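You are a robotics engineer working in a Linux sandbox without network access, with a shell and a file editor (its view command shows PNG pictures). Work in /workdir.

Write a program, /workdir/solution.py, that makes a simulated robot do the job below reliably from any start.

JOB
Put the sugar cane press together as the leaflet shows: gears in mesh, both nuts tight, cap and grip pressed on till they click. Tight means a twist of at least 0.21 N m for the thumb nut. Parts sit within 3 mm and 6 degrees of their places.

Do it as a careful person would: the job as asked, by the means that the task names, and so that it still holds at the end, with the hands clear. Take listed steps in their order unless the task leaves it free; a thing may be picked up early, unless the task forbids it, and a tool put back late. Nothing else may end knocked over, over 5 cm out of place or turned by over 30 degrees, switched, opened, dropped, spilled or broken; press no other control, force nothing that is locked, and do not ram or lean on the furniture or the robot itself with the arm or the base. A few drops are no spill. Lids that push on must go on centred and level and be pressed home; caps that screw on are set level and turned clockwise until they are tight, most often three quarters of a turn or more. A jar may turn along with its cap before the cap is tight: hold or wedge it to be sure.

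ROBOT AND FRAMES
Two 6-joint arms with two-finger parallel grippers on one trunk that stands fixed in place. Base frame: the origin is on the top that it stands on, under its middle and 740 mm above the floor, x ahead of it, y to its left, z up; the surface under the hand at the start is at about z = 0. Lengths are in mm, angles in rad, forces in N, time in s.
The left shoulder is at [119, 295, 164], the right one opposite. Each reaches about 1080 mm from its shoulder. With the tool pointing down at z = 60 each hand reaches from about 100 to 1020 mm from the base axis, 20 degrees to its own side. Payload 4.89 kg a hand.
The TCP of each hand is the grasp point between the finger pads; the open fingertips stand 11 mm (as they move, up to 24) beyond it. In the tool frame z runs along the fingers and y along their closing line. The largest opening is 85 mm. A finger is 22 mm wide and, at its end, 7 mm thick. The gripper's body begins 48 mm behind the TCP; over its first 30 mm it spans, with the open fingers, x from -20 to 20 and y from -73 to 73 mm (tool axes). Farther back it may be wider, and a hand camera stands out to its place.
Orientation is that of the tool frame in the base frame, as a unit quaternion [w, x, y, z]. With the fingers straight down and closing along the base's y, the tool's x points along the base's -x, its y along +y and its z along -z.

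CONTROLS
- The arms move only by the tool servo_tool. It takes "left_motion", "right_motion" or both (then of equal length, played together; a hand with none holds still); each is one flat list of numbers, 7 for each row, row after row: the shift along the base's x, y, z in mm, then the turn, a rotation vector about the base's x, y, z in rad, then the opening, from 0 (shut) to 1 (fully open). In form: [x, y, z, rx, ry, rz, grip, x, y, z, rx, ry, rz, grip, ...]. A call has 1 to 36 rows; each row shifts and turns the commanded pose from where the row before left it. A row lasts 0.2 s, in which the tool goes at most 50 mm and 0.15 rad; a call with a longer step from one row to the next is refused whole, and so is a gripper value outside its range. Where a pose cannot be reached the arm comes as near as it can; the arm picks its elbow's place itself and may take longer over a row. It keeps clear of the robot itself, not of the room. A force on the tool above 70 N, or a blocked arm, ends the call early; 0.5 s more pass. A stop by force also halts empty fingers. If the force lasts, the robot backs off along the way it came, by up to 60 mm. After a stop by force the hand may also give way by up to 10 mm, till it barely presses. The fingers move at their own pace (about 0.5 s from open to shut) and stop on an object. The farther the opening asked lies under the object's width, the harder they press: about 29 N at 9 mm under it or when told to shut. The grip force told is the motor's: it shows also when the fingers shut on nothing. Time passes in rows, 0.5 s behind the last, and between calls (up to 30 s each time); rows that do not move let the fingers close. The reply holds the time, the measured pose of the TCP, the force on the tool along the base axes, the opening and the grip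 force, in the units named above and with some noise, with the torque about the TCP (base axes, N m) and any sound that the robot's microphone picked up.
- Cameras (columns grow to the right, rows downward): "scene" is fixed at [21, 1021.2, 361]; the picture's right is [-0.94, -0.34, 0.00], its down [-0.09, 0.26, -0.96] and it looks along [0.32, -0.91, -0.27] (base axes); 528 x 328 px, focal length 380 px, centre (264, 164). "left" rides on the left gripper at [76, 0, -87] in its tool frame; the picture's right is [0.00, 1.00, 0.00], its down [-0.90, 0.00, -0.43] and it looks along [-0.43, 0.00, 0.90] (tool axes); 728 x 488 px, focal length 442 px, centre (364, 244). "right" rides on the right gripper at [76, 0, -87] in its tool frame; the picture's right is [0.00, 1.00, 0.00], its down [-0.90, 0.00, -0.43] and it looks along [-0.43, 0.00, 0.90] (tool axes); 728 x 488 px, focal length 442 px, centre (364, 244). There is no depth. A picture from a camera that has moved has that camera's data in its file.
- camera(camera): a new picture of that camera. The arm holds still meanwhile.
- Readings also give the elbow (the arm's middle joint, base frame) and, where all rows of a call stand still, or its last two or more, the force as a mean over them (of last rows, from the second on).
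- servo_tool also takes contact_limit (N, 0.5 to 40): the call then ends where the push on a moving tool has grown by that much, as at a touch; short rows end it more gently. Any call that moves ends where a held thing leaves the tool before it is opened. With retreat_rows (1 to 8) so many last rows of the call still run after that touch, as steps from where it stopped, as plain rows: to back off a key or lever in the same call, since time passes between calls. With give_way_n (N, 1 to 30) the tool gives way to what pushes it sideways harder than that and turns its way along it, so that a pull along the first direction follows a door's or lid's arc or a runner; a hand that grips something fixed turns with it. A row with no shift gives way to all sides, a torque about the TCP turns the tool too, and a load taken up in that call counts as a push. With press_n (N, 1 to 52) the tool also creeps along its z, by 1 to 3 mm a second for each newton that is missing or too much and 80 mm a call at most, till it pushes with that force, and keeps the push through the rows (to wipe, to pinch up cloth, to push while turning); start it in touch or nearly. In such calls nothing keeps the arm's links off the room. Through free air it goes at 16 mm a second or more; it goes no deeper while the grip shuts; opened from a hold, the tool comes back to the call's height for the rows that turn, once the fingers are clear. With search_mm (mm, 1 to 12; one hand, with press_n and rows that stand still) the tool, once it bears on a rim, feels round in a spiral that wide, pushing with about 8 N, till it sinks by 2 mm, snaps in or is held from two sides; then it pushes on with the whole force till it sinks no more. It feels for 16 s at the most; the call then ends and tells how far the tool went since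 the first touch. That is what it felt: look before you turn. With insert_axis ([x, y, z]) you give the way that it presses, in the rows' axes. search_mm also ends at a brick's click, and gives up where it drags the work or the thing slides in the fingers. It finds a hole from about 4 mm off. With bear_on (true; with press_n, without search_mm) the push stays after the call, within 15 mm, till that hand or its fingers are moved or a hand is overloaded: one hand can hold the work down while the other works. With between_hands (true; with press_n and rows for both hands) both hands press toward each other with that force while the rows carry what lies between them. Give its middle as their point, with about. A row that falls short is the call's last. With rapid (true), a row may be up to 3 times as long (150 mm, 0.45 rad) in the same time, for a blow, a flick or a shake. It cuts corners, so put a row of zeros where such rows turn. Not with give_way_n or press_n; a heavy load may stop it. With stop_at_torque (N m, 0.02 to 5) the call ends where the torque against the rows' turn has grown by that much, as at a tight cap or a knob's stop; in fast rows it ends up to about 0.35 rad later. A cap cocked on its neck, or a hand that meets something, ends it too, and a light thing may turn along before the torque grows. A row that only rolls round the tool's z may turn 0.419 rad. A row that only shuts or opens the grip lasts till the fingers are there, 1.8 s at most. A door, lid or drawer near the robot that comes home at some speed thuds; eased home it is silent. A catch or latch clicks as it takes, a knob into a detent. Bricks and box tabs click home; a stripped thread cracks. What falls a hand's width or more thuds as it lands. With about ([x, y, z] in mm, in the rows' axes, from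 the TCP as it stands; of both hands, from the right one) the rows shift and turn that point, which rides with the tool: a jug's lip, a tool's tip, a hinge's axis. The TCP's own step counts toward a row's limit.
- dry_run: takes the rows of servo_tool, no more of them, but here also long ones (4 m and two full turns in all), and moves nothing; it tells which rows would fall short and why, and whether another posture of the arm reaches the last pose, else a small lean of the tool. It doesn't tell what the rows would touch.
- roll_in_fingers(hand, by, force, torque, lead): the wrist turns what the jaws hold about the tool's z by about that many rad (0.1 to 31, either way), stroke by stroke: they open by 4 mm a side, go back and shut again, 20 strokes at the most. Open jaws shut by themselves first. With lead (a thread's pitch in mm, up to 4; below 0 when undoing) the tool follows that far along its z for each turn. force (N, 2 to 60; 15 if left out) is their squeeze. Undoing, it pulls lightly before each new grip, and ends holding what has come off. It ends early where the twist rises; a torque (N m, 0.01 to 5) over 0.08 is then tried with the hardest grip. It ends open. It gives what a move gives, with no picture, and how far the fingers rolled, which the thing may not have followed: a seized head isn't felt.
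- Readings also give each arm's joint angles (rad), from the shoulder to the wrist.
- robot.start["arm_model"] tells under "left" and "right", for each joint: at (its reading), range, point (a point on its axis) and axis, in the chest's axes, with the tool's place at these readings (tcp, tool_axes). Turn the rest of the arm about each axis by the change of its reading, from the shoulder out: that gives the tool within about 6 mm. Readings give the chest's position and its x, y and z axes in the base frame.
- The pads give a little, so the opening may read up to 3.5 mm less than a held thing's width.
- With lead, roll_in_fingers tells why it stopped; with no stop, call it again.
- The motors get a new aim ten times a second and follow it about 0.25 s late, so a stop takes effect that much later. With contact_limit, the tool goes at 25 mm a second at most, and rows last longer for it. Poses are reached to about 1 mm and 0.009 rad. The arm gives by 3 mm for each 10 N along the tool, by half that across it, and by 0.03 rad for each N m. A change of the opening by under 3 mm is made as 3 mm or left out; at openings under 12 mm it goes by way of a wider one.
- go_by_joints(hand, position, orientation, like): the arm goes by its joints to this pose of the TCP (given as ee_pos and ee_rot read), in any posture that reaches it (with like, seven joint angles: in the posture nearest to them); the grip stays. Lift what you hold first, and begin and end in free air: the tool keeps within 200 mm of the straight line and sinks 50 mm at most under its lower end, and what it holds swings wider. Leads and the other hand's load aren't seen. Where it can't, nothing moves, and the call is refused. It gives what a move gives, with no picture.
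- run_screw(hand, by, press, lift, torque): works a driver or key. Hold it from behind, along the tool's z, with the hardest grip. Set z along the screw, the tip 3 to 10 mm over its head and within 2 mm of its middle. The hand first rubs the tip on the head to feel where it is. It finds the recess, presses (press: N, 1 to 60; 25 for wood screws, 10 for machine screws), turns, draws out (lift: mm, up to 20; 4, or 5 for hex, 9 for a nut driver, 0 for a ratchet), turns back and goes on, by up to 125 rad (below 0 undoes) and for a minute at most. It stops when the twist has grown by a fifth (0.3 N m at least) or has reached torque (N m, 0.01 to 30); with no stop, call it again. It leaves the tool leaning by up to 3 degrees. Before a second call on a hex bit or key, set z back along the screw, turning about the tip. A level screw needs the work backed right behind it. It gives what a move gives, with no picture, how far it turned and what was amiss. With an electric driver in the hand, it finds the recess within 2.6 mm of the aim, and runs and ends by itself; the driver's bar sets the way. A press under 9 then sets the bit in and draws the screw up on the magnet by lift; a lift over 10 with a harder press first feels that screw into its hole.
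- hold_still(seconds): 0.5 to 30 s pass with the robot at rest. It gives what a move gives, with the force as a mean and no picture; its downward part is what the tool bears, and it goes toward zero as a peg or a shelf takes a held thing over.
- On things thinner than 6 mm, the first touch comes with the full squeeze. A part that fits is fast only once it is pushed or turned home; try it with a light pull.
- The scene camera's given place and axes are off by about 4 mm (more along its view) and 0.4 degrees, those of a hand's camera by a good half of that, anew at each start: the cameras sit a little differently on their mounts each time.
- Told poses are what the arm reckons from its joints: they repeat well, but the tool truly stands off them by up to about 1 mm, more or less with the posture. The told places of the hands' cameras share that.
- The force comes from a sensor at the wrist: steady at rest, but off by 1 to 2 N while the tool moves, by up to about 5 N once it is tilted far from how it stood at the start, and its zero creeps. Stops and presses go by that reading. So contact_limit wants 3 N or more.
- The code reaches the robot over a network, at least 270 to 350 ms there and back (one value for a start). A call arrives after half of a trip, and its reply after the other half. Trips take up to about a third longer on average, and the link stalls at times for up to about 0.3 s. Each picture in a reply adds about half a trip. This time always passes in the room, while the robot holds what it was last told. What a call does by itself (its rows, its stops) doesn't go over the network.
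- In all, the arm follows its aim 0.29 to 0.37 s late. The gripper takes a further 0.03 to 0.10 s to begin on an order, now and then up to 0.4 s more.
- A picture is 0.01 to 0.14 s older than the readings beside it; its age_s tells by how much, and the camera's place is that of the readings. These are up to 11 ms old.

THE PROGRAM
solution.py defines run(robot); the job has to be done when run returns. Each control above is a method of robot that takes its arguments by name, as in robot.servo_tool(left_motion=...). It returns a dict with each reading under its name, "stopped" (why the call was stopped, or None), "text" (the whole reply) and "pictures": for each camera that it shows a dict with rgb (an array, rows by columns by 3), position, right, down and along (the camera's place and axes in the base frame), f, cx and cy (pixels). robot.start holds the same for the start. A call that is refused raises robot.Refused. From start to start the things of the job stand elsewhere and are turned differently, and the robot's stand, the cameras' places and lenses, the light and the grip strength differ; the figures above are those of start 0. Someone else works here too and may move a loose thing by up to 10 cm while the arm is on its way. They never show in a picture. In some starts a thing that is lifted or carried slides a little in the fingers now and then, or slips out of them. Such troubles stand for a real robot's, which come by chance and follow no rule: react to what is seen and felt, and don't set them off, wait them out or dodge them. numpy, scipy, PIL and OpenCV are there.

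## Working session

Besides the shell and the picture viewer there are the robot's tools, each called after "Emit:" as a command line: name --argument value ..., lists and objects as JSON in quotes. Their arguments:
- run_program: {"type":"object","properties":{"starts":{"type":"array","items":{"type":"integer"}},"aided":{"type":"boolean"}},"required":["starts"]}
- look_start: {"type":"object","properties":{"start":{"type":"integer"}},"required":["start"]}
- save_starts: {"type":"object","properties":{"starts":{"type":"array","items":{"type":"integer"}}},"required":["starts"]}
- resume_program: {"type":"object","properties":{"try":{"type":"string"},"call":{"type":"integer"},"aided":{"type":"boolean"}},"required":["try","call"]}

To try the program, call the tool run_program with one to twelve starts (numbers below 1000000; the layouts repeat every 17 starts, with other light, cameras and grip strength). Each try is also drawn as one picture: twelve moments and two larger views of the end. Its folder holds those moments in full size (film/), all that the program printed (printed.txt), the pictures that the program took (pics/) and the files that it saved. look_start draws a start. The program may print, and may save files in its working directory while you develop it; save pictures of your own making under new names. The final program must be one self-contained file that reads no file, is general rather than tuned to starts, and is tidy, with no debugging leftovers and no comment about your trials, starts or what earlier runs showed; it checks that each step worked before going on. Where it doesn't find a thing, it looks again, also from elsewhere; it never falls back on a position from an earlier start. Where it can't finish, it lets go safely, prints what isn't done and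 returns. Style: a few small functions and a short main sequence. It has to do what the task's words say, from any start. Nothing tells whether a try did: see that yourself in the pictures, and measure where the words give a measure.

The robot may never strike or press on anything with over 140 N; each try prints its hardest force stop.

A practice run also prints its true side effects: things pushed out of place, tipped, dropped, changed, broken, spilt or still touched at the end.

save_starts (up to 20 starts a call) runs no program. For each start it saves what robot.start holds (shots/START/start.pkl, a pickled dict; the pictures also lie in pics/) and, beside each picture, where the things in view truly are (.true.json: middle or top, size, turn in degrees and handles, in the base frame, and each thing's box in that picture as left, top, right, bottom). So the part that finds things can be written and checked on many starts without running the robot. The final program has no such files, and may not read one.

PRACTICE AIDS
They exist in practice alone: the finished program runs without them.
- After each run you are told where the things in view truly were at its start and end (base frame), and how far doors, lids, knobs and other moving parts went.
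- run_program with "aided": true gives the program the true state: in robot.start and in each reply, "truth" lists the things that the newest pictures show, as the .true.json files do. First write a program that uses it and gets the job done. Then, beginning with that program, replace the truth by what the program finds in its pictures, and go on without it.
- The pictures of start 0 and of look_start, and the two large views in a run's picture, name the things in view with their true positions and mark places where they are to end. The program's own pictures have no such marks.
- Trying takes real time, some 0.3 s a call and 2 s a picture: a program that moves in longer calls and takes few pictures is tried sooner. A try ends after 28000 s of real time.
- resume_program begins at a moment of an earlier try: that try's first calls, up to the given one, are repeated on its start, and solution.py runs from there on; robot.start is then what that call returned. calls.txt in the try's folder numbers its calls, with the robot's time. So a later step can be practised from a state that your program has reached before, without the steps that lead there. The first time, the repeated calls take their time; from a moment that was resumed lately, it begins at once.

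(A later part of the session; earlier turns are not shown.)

```bash
cd /workdir; cat src/d_arms.py src/e_bench.py
```

```text
# ---------------------------------------------------------------- the arms

DOWN = pose(turn=PI * Y)
STROKE = 85.0
WRIST, SIDESTEP, KNUCKLE, UPPER_ARM, FOREARM = 242.0, 134.0, 100.0, 425.0, 392.0


class Hand:
    """One arm with its gripper, its camera and the part that it holds (posed in the tool frame)."""

    def __init__(self, robot, name):
        self.robot, self.name, self.side = robot, name, 1 if name == "left" else -1
        self.shoulder = np.add(robot.start["chest position"], robot.start["arm_model"][name]["point"][0])
        self.reading, self.heard, self.grip = robot.start, "", 1.0
        self.load, self.origin = None, None
        self.correction, self.mounts, self.base = np.eye(4), [], None

    def read(self, what):
        return np.array(self.reading[f"{self.name}_{what}"])

    @property
    def tool(self):
        return pose(self.read("ee_pos"), Rotation.from_quat(np.roll(self.read("ee_rot"), -1)).as_matrix())

    @property
    def opening(self):
        return float(self.read("opening"))

    @property
    def mount(self):
        mean = np.mean(self.mounts, axis=0)
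        return pose(mean[:3, 3], Rotation.from_matrix(mean[:3, :3]).as_matrix())

    @property
    def held(self):
        return Thing(self.load.kind, self.tool @ self.load.pose)

    def look(self):
        view = View(self.robot.camera(camera=self.name)["pictures"][self.name], self)
        self.mounts.append(inverse(self.tool) @ view.told)
        return view

    def roll_axes(self, wrist, z):
        """The normal of the arm's plane, and the tool's x and y when the last joint is at zero."""
        x, y, _ = wrist - self.shoulder
        bearing = np.arctan2(y, x) + self.side * np.arcsin(min(1.0, SIDESTEP / np.hypot(x, y)))
        normal = np.array([-np.sin(bearing), np.cos(bearing), 0])
        outward = unit(np.cross(z, normal))
        return normal, -outward, np.cross(outward, z)

    def posture(self, tool):
        """The wrist's radius and bearing from the shoulder, the tool's height, its lean outward and across, and its roll."""
        z = tool[:3, 2]
        wrist = tool[:3, 3] - WRIST * z
        _, x0, y0 = self.roll_axes(wrist, z)
        x, y, _ = wrist - self.shoulder
        radius, roll = np.hypot(x, y), np.arctan2(tool[:3, 0] @ y0, tool[:3, 0] @ x0)
        return np.array([radius, np.arctan2(y, x), tool[2, 3], z @ (x, y, 0) / radius, z @ (-y, x, 0) / radius, roll])

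    def tool_at(self, posture):
        radius, bearing, height, outward, across, roll = posture
        x, y = np.cos(bearing), np.sin(bearing)
        z = np.array([outward * x - across * y, outward * y + across * x, -np.sqrt(max(0, 1 - outward ** 2 - across ** 2))])
        wrist = np.array([self.shoulder[0] + radius * x, self.shoulder[1] + radius * y, height - WRIST * z[2]])
        return pose(wrist + WRIST * z, np.column_stack([*self.roll_axes(wrist, z)[1:], z])) @ at(yaw=roll)

    def links(self, tool):
        """The arm as rods (end, end, radius), and whether the tool is within its easy reach."""
        z = tool[:3, 2]
        wrist = tool[:3, 3] - WRIST * z
        radius, *_, roll = self.posture(tool)
        normal, x0, _ = self.roll_axes(wrist, z)
        inward, knuckle = -self.side * normal, wrist + KNUCKLE * x0
        span = knuckle - SIDESTEP * inward - self.shoulder
        length = np.linalg.norm(span)
        lift = np.arccos(np.clip((UPPER_ARM ** 2 + length ** 2 - FOREARM ** 2) / (2 * UPPER_ARM * length), -1, 1))
        elbow = self.shoulder + Rotation.from_rotvec(-lift * normal).apply(span * UPPER_ARM / length)
        housing = self.shoulder + SIDESTEP * inward
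        rods = [(self.shoulder, housing + 10 * inward, 62), (housing, elbow + SIDESTEP * inward, 55),
                (elbow, self.shoulder + span, 45), (self.shoulder + span, knuckle, 50), (knuckle, wrist, 50),
                (wrist, tool[:3, 3] - 135 * z, 42)]
        return rods, radius > 275 and abs(roll) < 2.8 and abs(z @ normal) < 0.8 and 165 < length < 790

    def path(self, *stops, pace=45.0):
        """Poses through the stops that swing round the shoulder, in steps that the arm takes in a row."""
        poses = [stops[0]]
        for start, end in zip(stops, stops[1:]):
            a, b = self.posture(start), self.posture(end)
            count = 1 + int(max(gap(start, end) / pace, np.linalg.norm(turn_between(start, end)) / 0.135))
            while True:
                leg = [self.tool_at(p) for p in np.linspace(a, b, count + 1)]
                if all(gap(A, B) < 45 and np.linalg.norm(turn_between(A, B)) < 0.14 for A, B in zip(leg, leg[1:])):
                    break
                count += 1 + count // 8
            poses += leg[1:]
        return poses

    def motion(self, poses):
        rows = [(*(B[:3, 3] - A[:3, 3]), *turn_between(A, B), self.grip) for A, B in zip(poses, poses[1:])]
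        return {f"{self.name}_motion": np.ravel(rows).tolist()}

    def reaches(self, poses):
        some = poses[:-1:1 + len(poses) // 34] + poses[-1:]
        try:
            return "every row is in reach" in self.robot.dry_run(**self.motion(some))["text"]
        except self.robot.Refused:
            return False

    def follow(self, poses, **options):
        """Move through the poses, the first being the present one. Returns why the move ended early, if it did."""
        poses = poses + poses[-1:]
        for k in range(0, len(poses) - 1, 36):
            self.reading = self.robot.servo_tool(**self.motion(poses[k:k + 37]), **options)
            self.heard += str(self.reading.get("heard", ""))
            if self.load and (self.opening < 5 or "left the tool" in self.reading["text"]):
                kind, self.load = self.load.kind, None
                raise Trouble(f"the {kind} has slipped out of the fingers", self.tool[:3, 3])
            if self.reading["stopped"] or gap(self.tool, poses[:k + 37][-1]) > 6:
                return self.reading["stopped"] or "out of reach"

    def move(self, tool, pace=45.0, **options):
        return self.follow(self.path(self.tool, tool, pace=pace), **options)

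    def rise(self, by, **options):
        return self.move(at(z=by) @ self.tool, **options)

    def settle(self, tool, tips=((0, 0, 0),)):
        """Come as near to a pose as the arm can, judged by how far off sideways these points of the tool frame are."""
        for attempt in range(6):
            if np.abs(apply(tool, tips) - apply(self.tool, tips))[:, :2].max() < 0.25 + 0.05 * attempt and gap(tool, self.tool) < 1:
                return
            self.move(tool, contact_limit=8)

    def open_to(self, width):
        self.grip = float(np.clip(width / STROKE, 0, 1))
        self.follow([self.tool] * 2)


class Space:
    """The room that some things and the table leave for one hand."""
    HEIGHTS = (170, 215, 265, 330, 110, 50, 0)      # at which to cross the table, the preferred ones first

    def __init__(self, hand, things):
        points = np.vstack([thing.skin for thing in things])
        self.hand, self.points, self.eases = hand, cKDTree(points), {}
        self.tall = cKDTree(points[(points[:, 2] > 40) & (np.hypot(*(points - hand.shoulder).T[:2]) > 90)])

    def room(self, tool, opening, load=None):
        """How far the fingers, the rest of the hand with its load, and the arm stay from everything."""
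        boxes = hand_boxes(round(opening))
        low, high = boxes[:, ::2], boxes[:, 1::2]
        local = apply(inverse(tool), self.points.data[self.points.query_ball_point(apply(tool, (20, 0, -55)), 145)])
        local = local[((local > low.min(0) - 25) & (local < high.max(0) + 25)).all(1), None]
        gaps = np.linalg.norm(local - np.clip(local, low, high), axis=2).min(0, initial=25)
        gaps = np.minimum(gaps, tool[2, 3] + np.minimum(low * tool[2, :3], high * tool[2, :3]).sum(1))
        body = gaps[[2, 5, 6, 7, 8]].min()
        if load:
            skin = apply(tool, load.skin[::3])
            body = min(body, skin[:, 2].min(), self.points.query(skin, distance_upper_bound=25)[0].min())
        arm = [self.tall.query(np.linspace(a, b, 12), distance_upper_bound=100)[0].min() - radius
               for a, b, radius in self.hand.links(tool)[0]]
        return np.array([gaps[[0, 1, 3, 4]].min(), body, min(arm)])

    def ease(self, tool, opening):
        """How comfortably the hand stands at a pose; minus infinity where it can't."""
        key = (opening, *np.round(tool[:3].ravel(), 2))
        if key not in self.eases:
            able = tool[2, 2] < -0.45 and self.hand.side * tool[1, 3] > -230 and self.hand.links(tool)[1]
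            least = (self.room(tool, opening) / (1.5, 6, 8)).min() if able else 0
            self.eases[key] = min(least, 5) - 0.1 * abs(self.hand.posture(tool)[5]) - 3 * (1 + tool[2, 2]) if least > 1 else -np.inf
        return self.eases[key]

    def ways(self, start, end, opening, load=None):
        """Paths up, across and down that leave room, the better ones first."""
        def lifted(T, height):
            lowest = min(lowest_tip(T, opening), apply(T, load.skin)[:, 2].min() if load else np.inf)
            return at(z=max(0.0, height - lowest)) @ T

        def way(A, B):
            return self.hand.path(start, A, B, pace=30 if load else 45) + self.hand.path(B, end, pace=20)[1:]

        tight, tried = [], []
        for height in self.HEIGHTS if np.hypot(*(start - end)[:2, 3]) > 60 else sorted(self.HEIGHTS):
            above = lifted(start, height), lifted(end, height)
            if not any(np.allclose(above, other) for other in tried):
                tried.append(above)
                least = min(self.room(T, opening, load).min() for T in self.hand.path(*above, pace=20))
                if least > 18:
                    yield way(*above)
                elif least > 5:
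                    tight.append((least, above))
        yield from (way(*above) for _, above in sorted(tight, key=lambda option: -option[0]))


# ---------------------------------------------------------------- the bench

# Where the left hand looks at the table from, as x, y, z and pitch; mirrored for the right hand.
LOOKOUTS = ((450, 330, 395, 0.3), (300, 290, 395, 0.3), (290, 300, 230, 0.9), (260, 70, 230, 0.9),
            (300, 60, 395, 0.3), (450, 60, 395, 0.3), (605, 100, 395, 0.3), (605, 380, 395, 0.3))
STOCK = {"plate": 1, "holder": 1, "rack": 1, "pan": 1, "crank": 1, "side roller": 3, "gear": 3, "washer": 2,
         "spacer": 2, "grip": 1, "bushing": 3, "cap": 1, "nut": 2}
ON_RACK = {"spacer": (0, 8), "washer": (0, 17)}     # heights at which these may stand
LEVELS = (0, 8, 18, 31, 116, 129, 147)              # heights at which a fallen part may have come to rest


def family(kind):
    return kind.split()[-1]


def lookout(hand, x, y, z, pitch):
    return pose((x, y * hand.side, z), pitch * Y) @ DOWN


class Bench:
    """The two hands and what is known to stand on the table."""

    def __init__(self, robot):
        self.robot, self.hands = robot, [Hand(robot, "left"), Hand(robot, "right")]
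        self.fixed = [Thing("post", at(*place[:2])) for place in [np.zeros(2)] + [hand.shoulder for hand in self.hands]]
        self.built, self.loose = [], []
        self.glances = deque(maxlen=10)     # close pictures taken since anything was last touched
        self.tried = []                     # grasps already tried in the present step

    @property
    def things(self):
        return self.fixed + self.built + self.loose

    def way_to(self, hand, tool, then=()):
        """The best way to a pose that the arm can follow, also on through further poses, or None."""
        ways = Space(hand, self.things).ways(hand.tool, tool, hand.opening, hand.load)
        return next((way for way in ways if hand.reaches(way + list(then))), None)

    def travel(self, hand, tool, way=None):
        way = way or self.way_to(hand, tool)
        stopped = hand.follow(way) if way else "no free way"
        if stopped:
            raise Trouble(f"the {hand.name} hand did not get where it was sent ({stopped})", tool[:3, 3])

    def park(self, hand):
        rest = at(500, 430 * hand.side, 410) @ DOWN
        if gap(hand.tool, rest) > 10:
            self.travel(hand, rest)

    def use(self, hand):
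        """Clear the way for a hand."""
        for other in self.hands:
            if other is not hand:
                self.park(other)

    def look_from(self, hand, tools):
        """Pictures from those of the poses that the hand can get to."""
        views = []
        for tool in tools:
            way = self.way_to(hand, tool)
            if way:
                self.travel(hand, tool, way)
                views.append(hand.look())
        return views

    def inspect(self, hand, tool):
        """Two pictures of what lies before the fingers: one with the tool rolled aside, one from this pose."""
        space = Space(hand, self.things)
        rolled = (tool @ at(yaw=roll) for roll in np.copysign(1, hand.posture(tool)[5]) * np.array([-1.5, 1.5, -1, 1, -0.5, 0.5]))
        aside = next((T for T in rolled if abs(hand.posture(T)[5]) < 2.8 and space.room(T, hand.opening).min() > 10
                      and self.way_to(hand, T, hand.path(T, tool))), at(z=30) @ tool)
        views = self.look_from(hand, [aside])
        self.travel(hand, tool)
        views.append(hand.look())
        self.glances += views
        return views

    def look_about(self, place):
        """Pictures of the ground round a place, from four sides."""
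        hand = self.hands[int(place[1] < 0)]
        self.use(hand)
        radius, bearing, *_ = hand.posture(pose(place) @ DOWN)
        tools = [hand.tool_at((np.clip(radius, 300, 660), bearing, 235, 0, 0, roll)) for roll in (-2.4, -0.8, 0.8, 2.4)]
        self.glances += self.look_from(hand, tools)

    def survey(self, shift=0.0):
        """Pictures of the whole table from both hands."""
        views = []
        for hand in self.hands:
            self.use(hand)
            hand.open_to(STROKE)
            views += self.look_from(hand, [lookout(hand, min(x, self.fixed[-1].pose[0, 3] - 10), y + shift, z, pitch)
                                           for x, y, z, pitch in LOOKOUTS])
        return views

    def take_stock(self, views, wanted="", hints=()):
        """Find everything that isn't built in yet; the wanted kind of part is sought on top of other things too."""
        hints, self.loose = self.loose + list(hints), []
        for kind in sorted(STOCK, key=lambda kind: family(kind) == wanted):
            count = STOCK[kind] - sum(family(thing.kind) == family(kind) for thing in self.built)
            if count:
                sought = family(kind) == wanted
                known = [Thing(kind, hint.pose) for hint in hints if family(hint.kind) == family(kind)]
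                heights = LEVELS if sought else ON_RACK.get(kind, (0,))
                found = find(kind, views, self.things, count, heights, known, leaning=sought)
                if kind == "side roller" and all(thing.kind != "drive roller" for thing in self.built):
                    pick_out_drive(found, views, self.things, surely=len(found) == count)
                self.loose += found
        for thing in self.loose:
            if thing.kind == "grip" and thing.lying:
                thing.pose = darker_end_first(thing, best_views(views, thing.middle)).pose
            if thing.kind == "rack" and any(apply(inverse(thing.pose), washer.middle)[0] > 0 for washer in self.loose
                                            if washer.kind == "washer" and abs(washer.bottom - 17) < 2):
                thing.pose = thing.pose @ at(yaw=PI)

    def calibrate(self, hand, views):
        """Learn how a hand's camera points, and where this arm finds the base, by looking at it from three sides."""
        self.use(hand)
        far = best_views([view for view in views if view.hand is hand], self.built[0].middle, 2)
        base = locate(self.built[0], far, shift=6, turn=0.03)[0]
        close = self.look_from(hand, [base.pose @ at(z=z, yaw=yaw) @ DOWN
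                                      for z, yaw in ((230, 0), (230, PI), (230, PI / 2), (160, PI / 2))])
        seen, pointing = align(base, close + far, base.pose, (3, 3, 1, 0, 0, 0.02, 0, 0, 0, 0.01, 0.01, 0.002),
                               reaches=(6, 4, 3, 2, 1.5))
        hand.correction, hand.base = hand.correction @ pointing, at(*seen[:2, 3], 0, yaw_of(seen))
        self.built[0].pose = hand.base
        if len(close) < 3 or clearness(Thing("base", seen), close) < 0.4:
            raise Trouble("the base was not seen clearly")
        return close

    def get_bearings(self, shift=0.0):
        """Look the table over, calibrate the cameras, and find the base and the parts."""
        self.fixed, self.built = self.fixed[:3], []
        for hand in self.hands:
            hand.correction = np.eye(4)
            hand.rise(410 - hand.tool[2, 3])
        for hand in sorted(self.hands, key=lambda hand: -hand.side * hand.tool[1, 3]):
            self.park(hand)
        ahead = self.look_from(self.hands[0], [lookout(self.hands[0], 400, y + shift, 395, 0.1) for y in (160, -60)])
        self.fixed.append(find_leaflet(ahead))
        views = self.survey(shift)
        for hand in self.hands:
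            hand.correction = camera_offset([view for view in views if view.hand is hand])
        self.fixed[-1] = find_leaflet(views)
        self.built = find("base", views, self.fixed + find("plate", views, self.fixed))
        if not self.built:
            raise Trouble("the base was not found")
        if self.built[0].pose[1, 0] > 0:
            self.built[0].pose = self.built[0].pose @ at(yaw=PI)
        for hand in self.hands[::-1]:
            views += self.calibrate(hand, views)
        self.take_stock(views)
```

```bash
cd /workdir; cat src/f_handling.py
```

```text
# ---------------------------------------------------------------- handling

PAD = 8.0               # from the fingertips back to the point on which a part is held
SLACK, NARROW = 14, 7   # how much wider than a part the fingers open: usually, and where it is crowded
ROUND = np.arange(24) * PI / 12
ACROSS = np.array([0, PI])
LEANS = np.arange(-4, 5) * PI / 12


@dataclass
class Hold:
    """A way to hold a part: its width there, turns about its z, and points (x, z) of it between the pads.

    The fingertips stay floor above the level on which it rests.
    """
    width: float
    turns: np.ndarray
    points: list
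    floor: float = 2.5


HOLDS = {"pan": Hold(58.4, ACROSS, [(-29, 10.5), (29, 10.5)]), "plate": Hold(50, ACROSS, [(0, 10.5)]),
         "roller": Hold(14, ROUND, [(0, 95)], floor=86.5),
         "spacer": Hold(20, ROUND, [(0, 70)]), "bushing": Hold(29, ROUND, [(0, 14)], floor=6),
         "washer": Hold(24, ROUND, [(0, 2)], floor=-6), "nut": Hold(27.6, ROUND, [(0, 11)]),
         "gear": Hold(53.3, ROUND[1::2], [(0, 11)]), "crank": Hold(29, ACROSS, [(14, 10.5)]),
         "cap": Hold(20.6, ROUND, [(0, 11)]), "grip": Hold(25, ROUND, [(0, 43)])}
FLAT_WASHER = Hold(24, ROUND, [(0, 7)], floor=-1)       # off the rack's ridges, the fingertips go right down
CRANK_PIN = Hold(10, ACROSS + PI / 2, [(THROW, 28)])
# Holds that will do to fetch a part that stands, lies or is upside down.
SPARE_HOLDS = {"pan": [Hold(58.4, ACROSS, [(-50, 10.5), (50, 10.5)])], "plate": [Hold(50, ACROSS, [(-30, 10.5), (30, 10.5)])],
               "crank": [Hold(27, ACROSS, [(45, 10.5), (75, 10.5)]), CRANK_PIN]}
LYING_HOLDS = {"roller": [Hold(45.6, ROUND, [(0, 48), (0, 65)])], "spacer": [Hold(20, ROUND, [(0, 44), (0, 64), (0, 24)])],
               "bushing": [Hold(29, ROUND, [(0, 12)])], "nut": [Hold(27.6, ROUND, [(0, 8.5)])],
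               "cap": [Hold(20.6, ROUND, [(0, 7)])], "grip": [Hold(25, ROUND, [(0, 30), (0, 44)])], "crank": [CRANK_PIN]}
UPSIDE_DOWN_HOLDS = {"bushing": [Hold(20.2, ROUND, [(0, 3)], floor=5)], "nut": [Hold(27.6, ROUND, [(0, 7)])],
                     "cap": [Hold(20.6, ROUND, [(0, 5)])], "grip": [Hold(25, ROUND, [(0, 25)])],
                     "crank": [Hold(27, ACROSS, [(50, 5)])]}


@dataclass
class Move:
    """A hand, the part that it takes and how, the tool's pose in that part's frame, and where the part is to go."""
    hand: Hand
    part: Thing
    hold: Hold
    opening: float
    grasp: np.ndarray
    goal: np.ndarray


def holds_for(part, spare):
    if part.kind == "washer" and abs(part.bottom - 17) > 3:
        return [FLAT_WASHER]
    standing = [HOLDS[family(part.kind)]] + SPARE_HOLDS.get(part.kind, []) * spare
    fallen = LYING_HOLDS if part.lying else UPSIDE_DOWN_HOLDS if part.pose[2, 2] < 0 else {}
    return fallen.get(family(part.kind), standing)


def grasps(part, hold, leans):
    """Tool poses that hold a part where it is, leaning about the line on which the fingers close."""
    floor = part.bottom + hold.floor
    for (x, z), turn, lean in itertools.product(hold.points, hold.turns, leans):
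        across = part.pose[:3, :2] @ (-np.sin(turn), np.cos(turn))
        if abs(across[2]) < 0.45:
            ahead = part.pose[:3, :2] @ (np.cos(turn), np.sin(turn)) if part.upright else unit(np.cross(across, Z))
            spot = pose(apply(part.pose, (x, 0, z)), np.column_stack([ahead, across, np.cross(ahead, across)]))
            tool = spot @ pose(turn=lean * Y) @ DOWN @ at(z=PAD - tip_reach(hold.width))
            yield at(z=max(0.0, floor - lowest_tip(tool, hold.width))) @ tool


def moves(bench, space, part, hold, goals, leans, slack):
    """All ways in which a hand has room to take a part by this hold to one of the goals, each with its merit."""
    for tool in grasps(part, hold, leans):
        grasp = inverse(part.pose) @ tool
        taking = space.ease(at(z=3 * (hold is FLAT_WASHER)) @ tool, hold.width + slack)
        repeats = sum(gap(tool, T) < 25 and np.linalg.norm(turn_between(tool, T)) < 0.4 for T in bench.tried)
        for goal in goals if taking > -np.inf else ():
            placing = space.ease(at(z=10) @ goal @ grasp, hold.width + SLACK)
            if placing > -np.inf:
                merit = min(taking, placing) + 0.3 * (taking + placing) - 1.5 * repeats - gap(part.pose, goal) / 800
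                yield merit + space.hand.side * tool[1, 3] / 1000, Move(space.hand, part, hold, hold.width + slack, grasp, goal)


def workable(bench, move):
    """Whether the arm can follow the whole of a move."""
    hand, start, end = move.hand, move.part.pose @ move.grasp, move.goal @ move.grasp
    load, over = Thing(move.part.kind, inverse(move.grasp)), above(bench, move.part.kind, move.goal) @ move.grasp
    space = Space(hand, [thing for thing in bench.things if thing is not move.part])
    near = clear_of(move.part, start, move.opening)
    bench.use(hand)
    return any(bench.way_to(hand, near, hand.path(near, start) + way + hand.path(over, end))
               for way in itertools.islice(space.ways(start, over, move.hold.width, load), 3))


def plan(bench, parts, goals_for, leans=(0,), slack=SLACK, spare=False):
    """The best workable move of one of the parts to one of its goals, or None."""
    options = []
    for part, hand in itertools.product(parts, bench.hands):
        space, goals = Space(hand, [thing for thing in bench.things if thing is not part]), goals_for(hand)
        options += [option for hold in holds_for(part, spare) for option in moves(bench, space, part, hold, goals, leans, slack)]
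    ranked = [move for _, move in sorted(options, key=lambda option: -option[0])]
    return next((move for move in ranked[:4] + ranked[4::1 + len(ranked) // 12] if workable(bench, move)), None)


def clear_of(thing, tool, opening):
    """The tool's pose raised till the fingertips are well above a thing."""
    return at(z=thing.skin[:, 2].max() + 22 - lowest_tip(tool, opening)) @ tool


def above(bench, kind, goal):
    """A part's goal, raised just clear of what stands there."""
    part, points = Thing(kind, goal), np.vstack([thing.skin for thing in bench.fixed + bench.built])
    under = cKDTree(part.skin[:, :2]).query(points[:, :2], distance_upper_bound=8)[0] < 8
    return at(z=points[under, 2].max(initial=part.bottom) + 14 - part.bottom) @ goal


def make_sure(bench, move):
    """Look at a part from near by, and suit the move to what is seen."""
    part, planned = move.part, move.part.pose
    views = bench.inspect(move.hand, clear_of(part, planned @ move.grasp, move.opening))
    seen, clear = examine(part, views, [thing for thing in bench.things if thing is not part])
    spin = at(yaw=yaw_of(inverse(planned) @ seen.pose) if "roller" in part.kind and part.upright else 0.0)
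    if part.kind == "gear":
        spin = max((at(), at(yaw=PI / 6)), key=lambda T: clearness(Thing("gear", seen.pose @ T), views))
        seen.pose = seen.pose @ spin
    part.pose, move.grasp, move.goal = seen.pose, inverse(spin) @ move.grasp, move.goal @ spin
    if clear < 0.3 or tilt_between(planned, seen.pose) > 0.25:
        raise Trouble(f"the {part.kind} does not lie as it seemed to", part.middle)
    if seen.upright and abs(seen.bottom - Thing(part.kind, planned).bottom) < 2:
        part.pose[2, 3] = (planned[2, 3] + seen.pose[2, 3]) / 2


def pick(bench, move):
    hand, part = move.hand, move.part
    hand.open_to(move.opening)
    make_sure(bench, move)
    tool = part.pose @ move.grasp
    bench.tried.append(tool)
    bench.glances.clear()
    hand.move(clear_of(part, tool, move.opening))
    if move.hold is FLAT_WASHER:
        hand.move(at(z=5) @ tool, contact_limit=8)
        hand.rise(-8, pace=1, contact_limit=4)
    elif not hand.move(tool, contact_limit=8):
        hand.settle(tool)
    if gap(hand.tool, tool) > 4:
        raise Trouble(f"the fingers met something beside the {part.kind}", part.middle)
    hand.open_to(0)
    if not -4.5 < hand.opening - move.hold.width < 2.5:
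        hand.open_to(move.opening)
        raise Trouble(f"the fingers missed the {part.kind}", part.middle)
    bench.loose.remove(part)
    inside, pinched = inverse(hand.tool) @ part.pose, apply(move.grasp, (0, 0, tip_reach(move.hold.width) - PAD))
    hand.origin, hand.load = part.pose, Thing(part.kind, at(y=-apply(inside, pinched)[1]) @ inside)


def check_load(bench, hand):
    """See how the part sits in the fingers now: most likely as it did or a little lower, else anyhow between the pads."""
    view, others = hand.look(), neighbours(hand.held, bench.built)
    kind, expected = hand.load.kind, view.tool @ hand.load.pose
    pads = view.tool @ at(z=tip_reach(hand.opening) - PAD) @ pose(turn=PI / 2 * X)

    def clear(T):
        return clearness(Thing(kind, T), [view], others)

    sunk = max((at(z=-depth) @ expected for depth in np.arange(-2, 10, 0.4)), key=clear)
    shifted = Thing(kind, sweep(Thing(kind, sunk), [view], pads, 5, 0.25, others))
    shifted = align(shifted, [view], pads, (2, 2, 0, 0, 0, 0.05), others)[0]
    seen = shifted if clear(shifted) > clear(sunk) + 0.1 else sunk
    if clear(seen) < 0.25:
        raise Trouble(f"the {kind} does not sit right in the fingers", hand.origin[:3, 3])
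    hand.load = Thing(kind, inverse(view.tool) @ seen)


def carry(bench, hand, goal):
    """Bring the held part over its goal, unless it is on its way in there already."""
    if np.hypot(*(hand.held.pose - goal)[:2, 3]) > 3 or tilt_between(hand.held.pose, goal) > 0.1:
        bench.travel(hand, above(bench, hand.load.kind, goal) @ inverse(hand.load.pose))


def let_go(hand):
    part = hand.held
    hand.load = None
    hand.open_to(hand.opening + 2 + SLACK)
    hand.move(clear_of(part, hand.tool, hand.opening), contact_limit=10)


def set_down(bench, hand, goal):
    if not hand.move(at(z=4) @ goal @ inverse(hand.load.pose), contact_limit=4):
        hand.rise(-20, pace=1.5, contact_limit=4)
    bench.loose.append(Thing(hand.load.kind, goal))
    let_go(hand)


def free_spots(bench, hand, kind, turn):
    """Poses in which a part could rest like this on the emptiest patches of the table near a hand."""
    taken = cKDTree(np.vstack([thing.skin for thing in bench.things])[:, :2])
    grid = np.mgrid[230:580:15, -100:500:15].reshape(2, -1).T * (1, hand.side)
    radius = np.hypot(*(grid - hand.shoulder[:2]).T)
    space = np.minimum(taken.query(grid)[0], 170) * (radius > 320) - abs(radius - 450) / 20
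    bands = np.digitize(grid[:, 1] * hand.side, (100, 300))
    spots = [grid[bands == band][space[bands == band].argmax()] for band in range(3)]
    goals = [at(*spot, 0, yaw) @ resting(kind, turn) for spot in spots for yaw in ROUND[::2]]
    return [goal for goal in goals if taken.query(Thing(kind, goal).skin[::3, :2])[0].min() > 20]


def fetch(bench, parts):
    """Bring one of the parts, which lie or are hard to get at, to an open patch, as nearly upright as can be."""
    kind = parts[0].kind
    for turn, slack in itertools.product(RESTS[kind], (SLACK, NARROW)):
        move = plan(bench, parts, lambda hand: free_spots(bench, hand, kind, turn), LEANS, slack, spare=True)
        if move:
            pick(bench, move)
            carry(bench, move.hand, move.goal)
            check_load(bench, move.hand)
            return set_down(bench, move.hand, move.goal)
    raise Trouble(f"there is no room to take the {kind}", parts[0].middle)


def empty_hands(bench):
    """What a hand still holds goes back to where it lay."""
    for hand in bench.hands:
        if hand.load:
            carry(bench, hand, hand.origin)
            set_down(bench, hand, hand.origin)
```

```bash
cd /workdir; cat src/g_steps.py src/h_main.py; cat dev/spy.py dev/main1.py dev/main2.py dev/lg.py dev/build.py
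```

```text
# ---------------------------------------------------------------- the leaflet's steps

TIGHT = 0.3     # N m
PITCH = 2.0
PLAY = 0.13     # of a hexagon shaft in its hole, either way
# Where a part does not go in, it is tried turned (hexagons only) and shifted along the tool's x and y.
TURNS = (0.3, -0.3)
SHIFTS = ((-1, 0), (1, 0), (0, 1), (0, -1), (0, 0), (-2, 0), (2, 0), (1.3, 1.3), (-1.3, -1.3), (1.3, -1.3), (-1.3, 1.3))
# How far aside the table is looked over anew, for each further try at a step.
RETRIES = (0, 40, -40, 20, -20, 0, 40, -40, 20)


def enter(bench, hand, step, goal):
    """Lower the held part a little way into its fit, trying round about. Returns the turn with which it went in."""
    tries = [(0, 0, 0)] + [(turn, 0, 0) for turn in TURNS if step.fit is key_on] + [(0, *xy) for xy in SHIFTS]
    for turn, x, y in tries:
        if (turn, x, y) == (0, 0, 0) or step.kind == "crank":
            check_load(bench, hand)
        if step.fit in (screw_on, press_on) and tilt_between(hand.load.pose, DOWN) > 0.07:
            raise Trouble(f"the {step.kind} has tilted in the fingers", hand.origin[:3, 3])
        start = goal @ at(z=step.entry - step.z + 2.5, yaw=turn) @ inverse(hand.load.pose) @ at(x, y)
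        hand.move(start, contact_limit=6)
        hand.settle(start, [hand.load.pose[:3, 3], hand.load.middle])
        hand.rise(-7.5, pace=0.8, contact_limit=4)
        if start[2, 3] - hand.tool[2, 3] > 2.5 + step.lead_in:
            return turn
        hand.move(at(z=4) @ start)
    raise Trouble(f"the {step.kind} does not go onto its place", goal[:3, 3])


def above_seat(hand, goal):
    return hand.held.pose[2, 3] - goal[2, 3]


def push_home(hand, step, goal):
    """Lower the held part onto its seat, feeling for the fit where it sticks."""
    for _ in range(3):
        hand.rise(-3 - above_seat(hand, goal), pace=2.5, contact_limit=7)
        if above_seat(hand, goal) < step.drop + 3:
            return
        hand.follow([hand.tool], press_n=10, search_mm=3, insert_axis=[0, 0, -1])
    raise Trouble(f"the {step.kind} does not go down to its seat", goal[:3, 3])


def slide_on(bench, hand, step, goal, twist):
    enter(bench, hand, step, goal)
    push_home(hand, step, goal)


def key_on(bench, hand, step, goal, twist):
    """Slide a hexagon hole onto its shaft, and turn both into line before the part goes down."""
    twist += enter(bench, hand, step, goal @ at(yaw=twist))
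    hand.rise(step.entry - step.z - 7.5 - above_seat(hand, goal), contact_limit=7)
    height = at(z=above_seat(hand, goal))
    for yaw in (-np.sign(twist) * PLAY, 0) if abs(twist) > 0.04 else ():
        hand.move(height @ goal @ at(yaw=yaw) @ inverse(hand.load.pose))
    push_home(hand, step, goal)


def screw_on(bench, hand, step, goal, twist):
    """Run a nut down its rod till the twist tells that it is tight."""
    enter(bench, hand, step, goal)
    for _ in range(4):
        hand.reading = hand.robot.roll_in_fingers(hand=hand.name, by=31, torque=TIGHT, lead=PITCH)
        if hand.reading["stopped"]:
            break
    if "rose to the torque" not in (hand.reading["stopped"] or "") or abs(above_seat(hand, goal)) > 4:
        let_go(hand)
        raise Trouble("the nut did not run down tight", goal[:3, 3])


def press_on(bench, hand, step, goal, twist):
    """Push a part on, harder each time, till it is heard to snap in."""
    hand.heard = ""
    enter(bench, hand, step, goal)
    hand.rise(-above_seat(hand, goal), pace=2.5, contact_limit=7)
    for force in (15, 25, 35):
        hand.follow([hand.tool] * 8, press_n=force)
        if "snap" in hand.heard or "click" in hand.heard:
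            return
    raise Trouble(f"the {step.kind} did not click", goal[:3, 3])


@dataclass
class Step:
    """Where a part belongs in the base's frame, and how it gets there.

    Its close fit begins at the height entry, and it is in once it has gone lead_in deeper. It may be let go drop above
    its seat. mate is the kind of part onto which it goes, if that has to be looked at first.
    """
    kind: str
    x: float
    z: float
    entry: float
    fit: callable = slide_on
    lead_in: float = 3.0
    drop: float = 0.0
    yaw: float = 0.0
    mate: str = ""

    def goals(self, hand):
        period = 0 if "roller" in self.kind else SHAPES[self.kind].period
        yaws = np.arange(0, 2 * PI - 0.01, period) if period else ROUND
        return [hand.base @ at(self.x, 0, self.z, self.yaw + yaw) for yaw in yaws]


STEPS = [Step("pan", 0, 30, 45),
         Step("side roller", -48, 32, 45), Step("drive roller", 0, 32, 45), Step("side roller", 48, 32, 45),
         *[Step("spacer", x, 30, 144.5) for x in RODS],
         Step("plate", 0, 119, 144.5),
         *[Step("bushing", x, 119, 132, drop=4) for x in AXES],
         *[Step("washer", x, 129, 144.5, drop=6) for x in RODS],
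         *[Step("nut", x, 131, 144.5, screw_on, lead_in=-9) for x in RODS],
         *[Step("gear", x, 133, 148, key_on, yaw=PI / 12, mate="side roller") for x in (-48, 48)],
         Step("gear", 0, 133, 157, key_on, mate="drive roller"),
         Step("crank", 0, 148, 157, key_on, mate="drive roller"),
         Step("cap", 0, 158, 166, press_on, lead_in=-9, mate="drive roller"),
         Step("grip", THROW, 158, 187.5, press_on, mate="crank")]


def choose(bench, step):
    """Decide which hand takes which of the step's parts and how, first fetching one out if none can be used as it lies."""
    for _ in range(4):
        parts = [thing for thing in bench.loose if thing.kind == step.kind]
        if not parts:
            raise Trouble(f"no {step.kind} was found")
        parts = [part for part in parts if in_the_way(bench, part)] or parts
        for leans in [(0,), LEANS[2:-2]][:1 + (step.fit in (slide_on, key_on))]:
            move = plan(bench, [part for part in parts if part.upright], step.goals, leans)
            if move:
                return move
        fetch(bench, parts)
    raise Trouble(f"the {step.kind} is hard to get at", parts[0].middle)


def in_the_way(bench, part):
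    """Whether a loose part lies on the press."""
    return (abs(apply(inverse(bench.built[0].pose), part.middle)[:2]) < (140, 36)).all()


def see_mate(bench, step, move):
    """The pose of the shaft or pin onto which the part goes."""
    mate = min((thing for thing in bench.built if thing.kind == step.mate), key=lambda thing: gap(thing.pose, move.goal))
    move.hand.open_to(move.opening)
    views = bench.inspect(move.hand, clear_of(mate, move.goal @ move.grasp, move.opening))
    others = [thing for thing in bench.things if thing is not mate]
    seen, clear = locate(mate, views, others, shift=2.5, turn=0.1 if step.kind == "grip" else PI / 6, rise=1)
    if clear < 0.25:
        raise Trouble(f"the {step.mate} was not seen clearly", mate.middle)
    mate.pose = seen.pose
    return seen.pose @ at(THROW * (step.kind == "grip"))


def gear_goal(bench, step, move):
    """The roomiest goal near the planned one that suits the way the held gear's hexagon is turned."""
    space = Space(move.hand, bench.things)
    goals = [goal for goal in step.goals(move.hand) if abs(wrap(yaw_of(goal) - yaw_of(move.goal))) < 0.6]
    return max(goals, key=lambda goal: space.ease(at(z=10) @ goal @ move.grasp, move.opening))


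def seated(part, goal):
    """Whether a part is seen where it belongs."""
    turned = wrap(yaw_of(part.pose) - yaw_of(goal), part.shape.period) if part.shape.period > 2 else 0.0
    return gap(part.pose, goal) < 3 and tilt_between(part.pose, goal) < 0.07 and abs(turned) < 0.09


def install(bench, step):
    move = choose(bench, step)
    hand = move.hand
    mate = see_mate(bench, step, move) if step.mate else move.goal
    pick(bench, move)
    goal = gear_goal(bench, step, move) if step.kind == "gear" else move.goal
    goal[:2, 3] = mate[:2, 3]
    twist = wrap(yaw_of(mate) - yaw_of(goal), PI / 3) if step.fit is key_on else 0.0
    carry(bench, hand, goal @ at(yaw=twist))
    step.fit(bench, hand, step, goal, twist)
    let_go(hand)
    part = Thing(step.kind, goal)
    bench.loose.append(part)
    if step.fit in (slide_on, key_on):
        seen, clear = locate(part, bench.inspect(hand, hand.tool), bench.things, shift=2, turn=0.04, rise=2)
        if clear < 0.3 or not seated(seen, goal):
            raise Trouble(f"the {step.kind} does not sit in its place", part.middle)
    return part


def recover(bench, step, trouble, shift):
    """See where everything is after some trouble. Returns the step's part if it sits in its place after all."""
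    empty_hands(bench)
    if trouble.place is not None:
        bench.look_about(trouble.place)
    goal = step.goals(bench.hands[0])[0]
    hints = [Thing(step.kind, at(z=z) @ goal) for z in (0, step.entry - step.z)]
    bench.take_stock(bench.survey(shift) + list(bench.glances), family(step.kind), hints)
    if step.fit in (slide_on, key_on):
        return next((part for part in bench.loose if part.kind == step.kind and seated(part, goal)), None)


def do(bench, step):
    """Carry out a step, as often as it takes."""
    bench.tried, trouble = [], None
    for shift in (None, *RETRIES):
        try:
            part = trouble and recover(bench, step, trouble, shift) or install(bench, step)
        except Trouble as error:
            trouble = error
            print(f"Trying again: {trouble}.")
        else:
            bench.loose.remove(part)
            return bench.built.append(part)
    raise trouble


# ---------------------------------------------------------------- the job

def get_ready(bench):
    for shift in RETRIES[:3]:
        try:
            return bench.get_bearings(shift)
        except Trouble as trouble:
            print(f"Looking again: {trouble}.")
    raise Trouble("the press could not be made out on the table")


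def stand_back(bench):
    """Put down whatever is held and take both hands clear."""
    for action in (empty_hands, *[lambda bench, hand=hand: bench.park(hand) for hand in bench.hands]):
        try:
            action(bench)
        except Trouble as trouble:
            print(f"While standing back: {trouble}.")


def run(robot):
    bench = Bench(robot)
    try:
        get_ready(bench)
        for step in STEPS:
            do(bench, step)
        print("The press is put together.")
    except (Trouble, robot.Refused) as trouble:
        missing = ", ".join(step.kind for step in STEPS[max(len(bench.built) - 1, 0):])
        print(f"Not done ({trouble}). Still to be put in: {missing}.")
    stand_back(bench)
import sys, pickle, time, traceback
from PIL import Image
np.set_printoptions(precision=2,suppress=True,linewidth=200)
class Spy:
    """logs calls, keeps pictures and the newest truth"""
    def __init__(s,robot):
        s.r=robot; s.start=robot.start; s.Refused=robot.Refused; s.n=0; s.pics=[]; s.truth=robot.start.get('truth'); s.keep=False; s.last=robot.start
    def __getattr__(s,name):
        f=getattr(s.r,name)
        def call(**k):
            r=f(**k); s.n+=1
            if name=='camera':
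                s.truth=r.get('truth')
                if s.keep: s.pics.append(dict(hand=k['camera'],n=s.n,pic={a:b for a,b in r['pictures'][k['camera']].items() if a!='rgb'},truth=s.truth,reading={a:b for a,b in s.last.items() if a not in('pictures','truth')}))
            elif name=='dry_run':
                if 'every row is in reach' not in r['text']: print(f'   #{s.n} dry_run:',r['text'][:200])
            else:
                s.last=r
                h=k.get('hand') or ('left' if 'left_motion' in k else 'right')
                opts={a:b for a,b in k.items() if not a.endswith('_motion')}
                extra=[l for l in r['text'].splitlines() if l.split(':')[0] not in r and l.strip()]
                extra+=[f'{a}={r[a]}' for a in r if a not in KEYS]
                if VERBOSE or r['stopped'] or set(opts)-{'contact_limit'} or extra:
                    print(f"   #{s.n} t={r['time_s']} {name} {h} {opts} pos={r[h+'_ee_pos']} F={r[h+'_ft_force']} M={r[h+'_moment']} open={r[h+'_opening']} | {brief(r['stopped'])} | {extra}")
            return r
        return call
KEYS=['stopped', 'text', 'time_s', 'truth','chest position', 'chest axes', 'pictures', 'arm_model']+[h+k for h in('left_','right_') for k in('ee_pos','ee_rot','ft_force','moment','opening','grip_force','joint angles','elbow')]
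VERBOSE=False; STOPLEN=300
def start_log(): sys.stdout=open('log.txt','w',buffering=1)
import base64, zlib, os
SHOTS=[]
def shot(views,things,others=(),label=''):
    for v in views[-1:]:
        try: SHOTS.append(draw(v,things,300,others,pad=18,label=f'{ROBOT.n} '+label))
        except Exception as e: print('shot failed',e)
def flush_shots():
    for k in range(0,len(SHOTS),24):
        o=np.zeros((4*300,6*300,3),np.uint8)
        for j,i in enumerate(SHOTS[k:k+24]): o[j//6*300:j//6*300+i.shape[0],j%6*300:j%6*300+i.shape[1]]=i[:300,:300]
        Image.fromarray(o[:300*(-(-len(SHOTS[k:k+24])//6))]).save(f'shots{k//24}.png')
NAME={'juice pan':'pan','top plate':'plate','spacer tube':'spacer','bronze bushing':'bushing','gear wheel':'gear','thumb nut':'nut','press crank':'crank','crank grip':'grip','shaft cap':'cap','roller holder':'holder','parts board':'rack'}
def true_of(t):
    c=[u for u in (ROBOT.truth or []) if NAME.get(u['name'],u['name'])==t.kind]
    if not c: return ''
    u=min(c,key=lambda u:np.linalg.norm(t.middle-u['centre'])); return f"true {u['centre']} yaw {u['yaw']} tilt {u.get('tilt')}"
def describe(t): return f"{t.kind} mid {t.middle} yaw {np.degrees(yaw_of(t.pose)):.1f} tilt {np.degrees(np.arccos(min(1,t.pose[2,2]))):.1f}"
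def hook(name,after):
    f=globals()[name]
    def g(*a,**k):
        r=f(*a,**k); after(r,*a,**k); return r
    globals()[name]=g
def caller(): return sys._getframe(3).f_code.co_name
def on_locate(r,thing,views,others=(),*a,**k):
    if caller() not in ('see_mate','install'): return
    print(f'  #{ROBOT.n} locate[{caller()}] {describe(r[0])} moved {r[0].middle-thing.middle} clear {r[1]:.2f}',true_of(r[0])); shot(views,[r[0]],[o for o in neighbours(thing,others)],f'{caller()} {r[1]:.2f}')
def on_examine(r,thing,views,others):
    print(f'  #{ROBOT.n} examine {describe(r[0])} moved {r[0].middle-thing.middle} {np.degrees(tilt_between(r[0].pose,thing.pose)):.0f}deg clear {r[1]:.2f}',true_of(r[0])); shot(views,[r[0]],[o for o in neighbours(thing,others)],f'examine {r[1]:.2f}')
def on_plan(r,bench,parts,*a):
    if r is None: print('  plan: none',[describe(p) for p in parts],f'{time.process_time():.0f}cpu'); return
    A,B=r.part.pose@r.grasp,r.goal@r.grasp; sp=Space(r.hand,[t for t in bench.things if t is not r.part])
    print(f'  #{ROBOT.n} plan {r.hand.name} {describe(r.part)} from {r.hand.posture(A)} room {sp.room(A,r.opening)} to {B[:3,3]} {r.hand.posture(B)[3:]} room {sp.room(at(z=10)@B,r.opening)} {time.process_time():.0f}cpu')
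_ts=Bench.take_stock
def take_stock(b,v,wanted='',*a):
    old=list(b.loose); t0=time.process_time(); _ts(b,v,wanted,*a); print(f'  #{ROBOT.n} take_stock {wanted} {len(v)} views {time.process_time()-t0:.0f}s')
    tr=[]
    for p in ROBOT.pics[-len(v):]: tr+=p['truth'] or []
    keep=ROBOT.truth; ROBOT.truth=tr
    for t in b.loose:
        if not any(o.kind==t.kind and gap(o.pose,t.pose)<4 for o in old):
            print('   stock' if not old else '   new',describe(t),true_of(t))
            if old: near=best_views(v,t.middle); shot(near[:1],[t],neighbours(t,b.things),f'new {t.kind} {clearness(t,near,neighbours(t,b.things)):.2f}')
    for o in old:
        if not any(o.kind==t.kind and gap(o.pose,t.pose)<4 for t in b.loose): print('   gone',describe(o))
    if wanted: print('   truth',{(u['name'],tuple(u['centre']),u['yaw'],u.get('tilt')) for u in tr[-200:] if family(NAME.get(u['name'],u['name']))==wanted and 'centre' in u})
    ROBOT.truth=keep
    pickle.dump(dict(n=ROBOT.n,ns=[getattr(x,'n',None) for x in v],wanted=wanted,**{g:[(t.kind,t.pose) for t in l] for g,l in(('fixed',b.fixed),('built',b.built),('old',old),('loose',b.loose))},hands=[(h.correction,h.mount,h.base,h.grip) for h in b.hands]),open(f'stock{ROBOT.n}.pkl','wb'))
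Bench.take_stock=take_stock
_look=Hand.look
def look(h): v=_look(h); v.n=ROBOT.n; return v
Hand.look=look
_cl=check_load
def check_load(b,h):
    o=h.load; _cl(b,h); d=apply(np.eye(4),h.load.middle-o.middle); t=np.degrees(tilt_between(h.load.pose,o.pose))
    if np.abs(d).max()>.8 or t>1: print(f'  #{ROBOT.n} load moved {d} {t:.1f}deg')
def on_enter(r,b,h,step,goal): print(f'  #{ROBOT.n} entered turn {r} above seat {h.held.pose[:3,3]-goal[:3,3]}')
def on_fit(r,*a):
    return
    h,goal=(a[0],a[2]) if isinstance(a[0],Hand) else (a[1],a[3]); print(f'  #{ROBOT.n} home {h.held.pose[:3,3]-goal[:3,3]} heard {h.heard}')
_lg=let_go
def let_go(h): print(f'  #{ROBOT.n} let go {describe(h.held)}'); _lg(h)
hook('locate',on_locate); hook('examine',on_examine); hook('plan',on_plan); hook('enter',on_enter)
def save_state(bench,k):
    st=dict(k=k,n=ROBOT.n,**{g:[(t.kind,t.pose) for t in getattr(bench,g)] for g in('fixed','built','loose')},hands=[(h.correction,h.mount,h.base,h.grip) for h in bench.hands])
    pickle.dump(ROBOT.pics,open('pics.pkl','wb')); pickle.dump(st,open(f'state{k}.pkl','wb')); print(f'== state {k} at call {ROBOT.n} t={ROBOT.last["time_s"]}')
def load_state(bench,st):
    for g in('fixed','built','loose'): setattr(bench,g,[Thing(*t) for t in st[g]])
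    for h,(c,m,b,g) in zip(bench.hands,st['hands']): h.correction,h.mounts,h.base,h.grip=c,[m]*10,b,g
    ROBOT.n=st['n']

def brief(t):
    if not t: return ''
    if 'changed by as much as was asked' in t: return 'touch'
    return t[:400]
def run(robot):
    global ROBOT
    start_log(); ROBOT=robot=Spy(robot); robot.keep=True
    if STATE: robot.start.setdefault('arm_model',ARM_MODEL)
    bench=Bench(robot); first=0
    try:
        if STATE:
            st=pickle.loads(base64.b64decode(STATE)); load_state(bench,st); first=st['k']
        else:
            get_ready(bench)
        for k,step in list(enumerate(STEPS))[first:LAST]:
            save_state(bench,k); print('STEP',k,step.kind,step.x)
            do(bench,step)
        save_state(bench,min(LAST,20)); print('ALL DONE')
    except Exception: traceback.print_exc(file=sys.stdout)
    try: stand_back(bench)
    except Exception: traceback.print_exc(file=sys.stdout)
    flush_shots(); pickle.dump(robot.pics,open('pics.pkl','wb'))
"""dev only: let parts fall on purpose and practise finding and righting them"""
SETS=[['washer','nut','spacer','cap','crank','bushing','nut'],['nut','cap','washer','side roller','grip','gear','spacer'],['spacer','crank','nut','pan','washer','cap','plate'],['cap','bushing','drive roller','spacer','nut','washer','crank']]
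def fall(bench,move,rng):
    hand=move.hand; way=bench.way_to(hand,above(bench,move.part.kind,move.goal)@inverse(hand.load.pose))
    k=int(rng.integers(3,8)) if rng.random()<.6 else int(rng.integers(3,len(way)-3))
    hand.follow(way[:k]); kind=hand.load.kind; print(f'  FALL {describe(hand.held)}'); hand.load=None
    hand.grip=min(1,(move.hold.width+30)/85); hand.follow(way[k-1:k+2])
    raise Trouble('let fall',hand.tool[:3,3])
def run(robot):
    global ROBOT
    start_log(); ROBOT=robot=Spy(robot); robot.keep=True
    bench=Bench(robot); seed=int(abs(robot.start['left_ee_pos'][0]*10)); rng=np.random.default_rng(seed+LAST)
    try:
        get_ready(bench); save_state(bench,0)
        kinds=SETS[seed%4]; print(kinds)
        for k,kind in enumerate(kinds):
            step=[s for s in STEPS if s.kind==kind][0]; print('STEP',k,kind); bench.tried,trouble,fallen=[],None,False
            others=[]
            for shift in (None,*RETRIES[:5]):
                try:
                    if trouble: recover(bench,step,trouble,shift)
                    hidden=[t for t in bench.loose if t.kind==kind and any(np.linalg.norm(t.middle-o)<5 for o in others)] if fallen else []
                    for t in hidden: bench.loose.remove(t); bench.fixed.insert(3,t)
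                    try:
                        move=choose(bench,step); pick(bench,move)
                    finally:
                        for t in hidden: bench.fixed.remove(t); bench.loose.append(t)
                    if not fallen:
                        fallen=True; others=[t.middle for t in bench.loose if t.kind==kind]; fall(bench,move,rng)
                    move.hand.rise(40,pace=30); check_load(bench,move.hand); print('  RESULT ok',kind,true_of(move.hand.held),describe(move.hand.held)); empty_hands(bench); break
                except Trouble as e:
                    trouble=e; print('Trying again:',e)
            else: print('  RESULT FAILED',kind)
            save_state(bench,k+1)
    except Exception: traceback.print_exc(file=sys.stdout)
    try: stand_back(bench)
    except Exception: traceback.print_exc(file=sys.stdout)
    flush_shots(); pickle.dump(robot.pics,open('pics.pkl','wb'))
#!/usr/bin/env python3
"""lg.py run from to [width] [drop-regex]"""
import sys,re,ast
run,a,b=sys.argv[1],int(sys.argv[2]),int(sys.argv[3]); W=int(sys.argv[4]) if len(sys.argv)>4 else 190; drop=sys.argv[5] if len(sys.argv)>5 else 'dry_run|stock|== state|align\\['
on=a<0
for l in open(f'/workdir/runs/{run}/log.txt'):
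    l=l.rstrip()
    m=re.match(r'STEP (\d+)',l)
    if m: on=a<=int(m[1])<=b
    if not on or re.search(drop,l): continue
    m=re.match(r'\s+#(\d+) t=(\S+) (\w+) (\w+) (\{.*?\}) pos=(\[.*?\]) F=(\[.*?\]) M=(\[.*?\]) open=(\S+) \| (.*?) \| (\[.*\])$',l)
    if m:
        ex=[e for e in ast.literal_eval(m[11]) if not re.match('(left|right)_mean|(left|right) joints allow|stops so far|stopped in|hardest press',e)]
        o=ast.literal_eval(m[5]); cl=o.pop('contact_limit',None); o.pop('hand',None)
        if not(ex or m[10].strip() or o): continue
        l=f"  #{m[1]} {m[4][0]} {o or ''} {'cl%g'%cl if cl else ''} {m[6]} F{m[7]} o{m[9]} {m[10].replace('; the commanded pose is now the measured one','')} {ex or ''}"
    l=re.sub(' +',' ',l).replace(' tilt 0.0','').replace('[ ','[').replace(' ]',']')
    print(l[:W])
"""python3 dev/build.py [dev main file [last step [state file]]] -> solution.py"""
import sys,glob,base64,pickle
src=''.join(open(f).read() for f in sorted(glob.glob('/workdir/src/*.py')))
if len(sys.argv)>1:
    src+='\n\n'+open('/workdir/dev/draw.py').read()+'\n'+open('/workdir/dev/spy.py').read()
    src+='\n'+open(f'/workdir/dev/{sys.argv[1]}').read()
    src+=f'\nLAST={sys.argv[2] if len(sys.argv)>2 else 99}\nSTATE=None\n'
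    if len(sys.argv)>3:
        b=open(sys.argv[3],'rb').read(); src+=f'STATE={base64.b64encode(b)!r}\nARM_MODEL={pickle.load(open("/workdir/shots/0/start.pkl","rb"))["arm_model"]!r}\n'; print('resume at call',pickle.loads(b)['n'])
open('/workdir/solution.py','w').write(src); compile(src,'solution.py','exec'); print(len(src.splitlines()),'lines')
```

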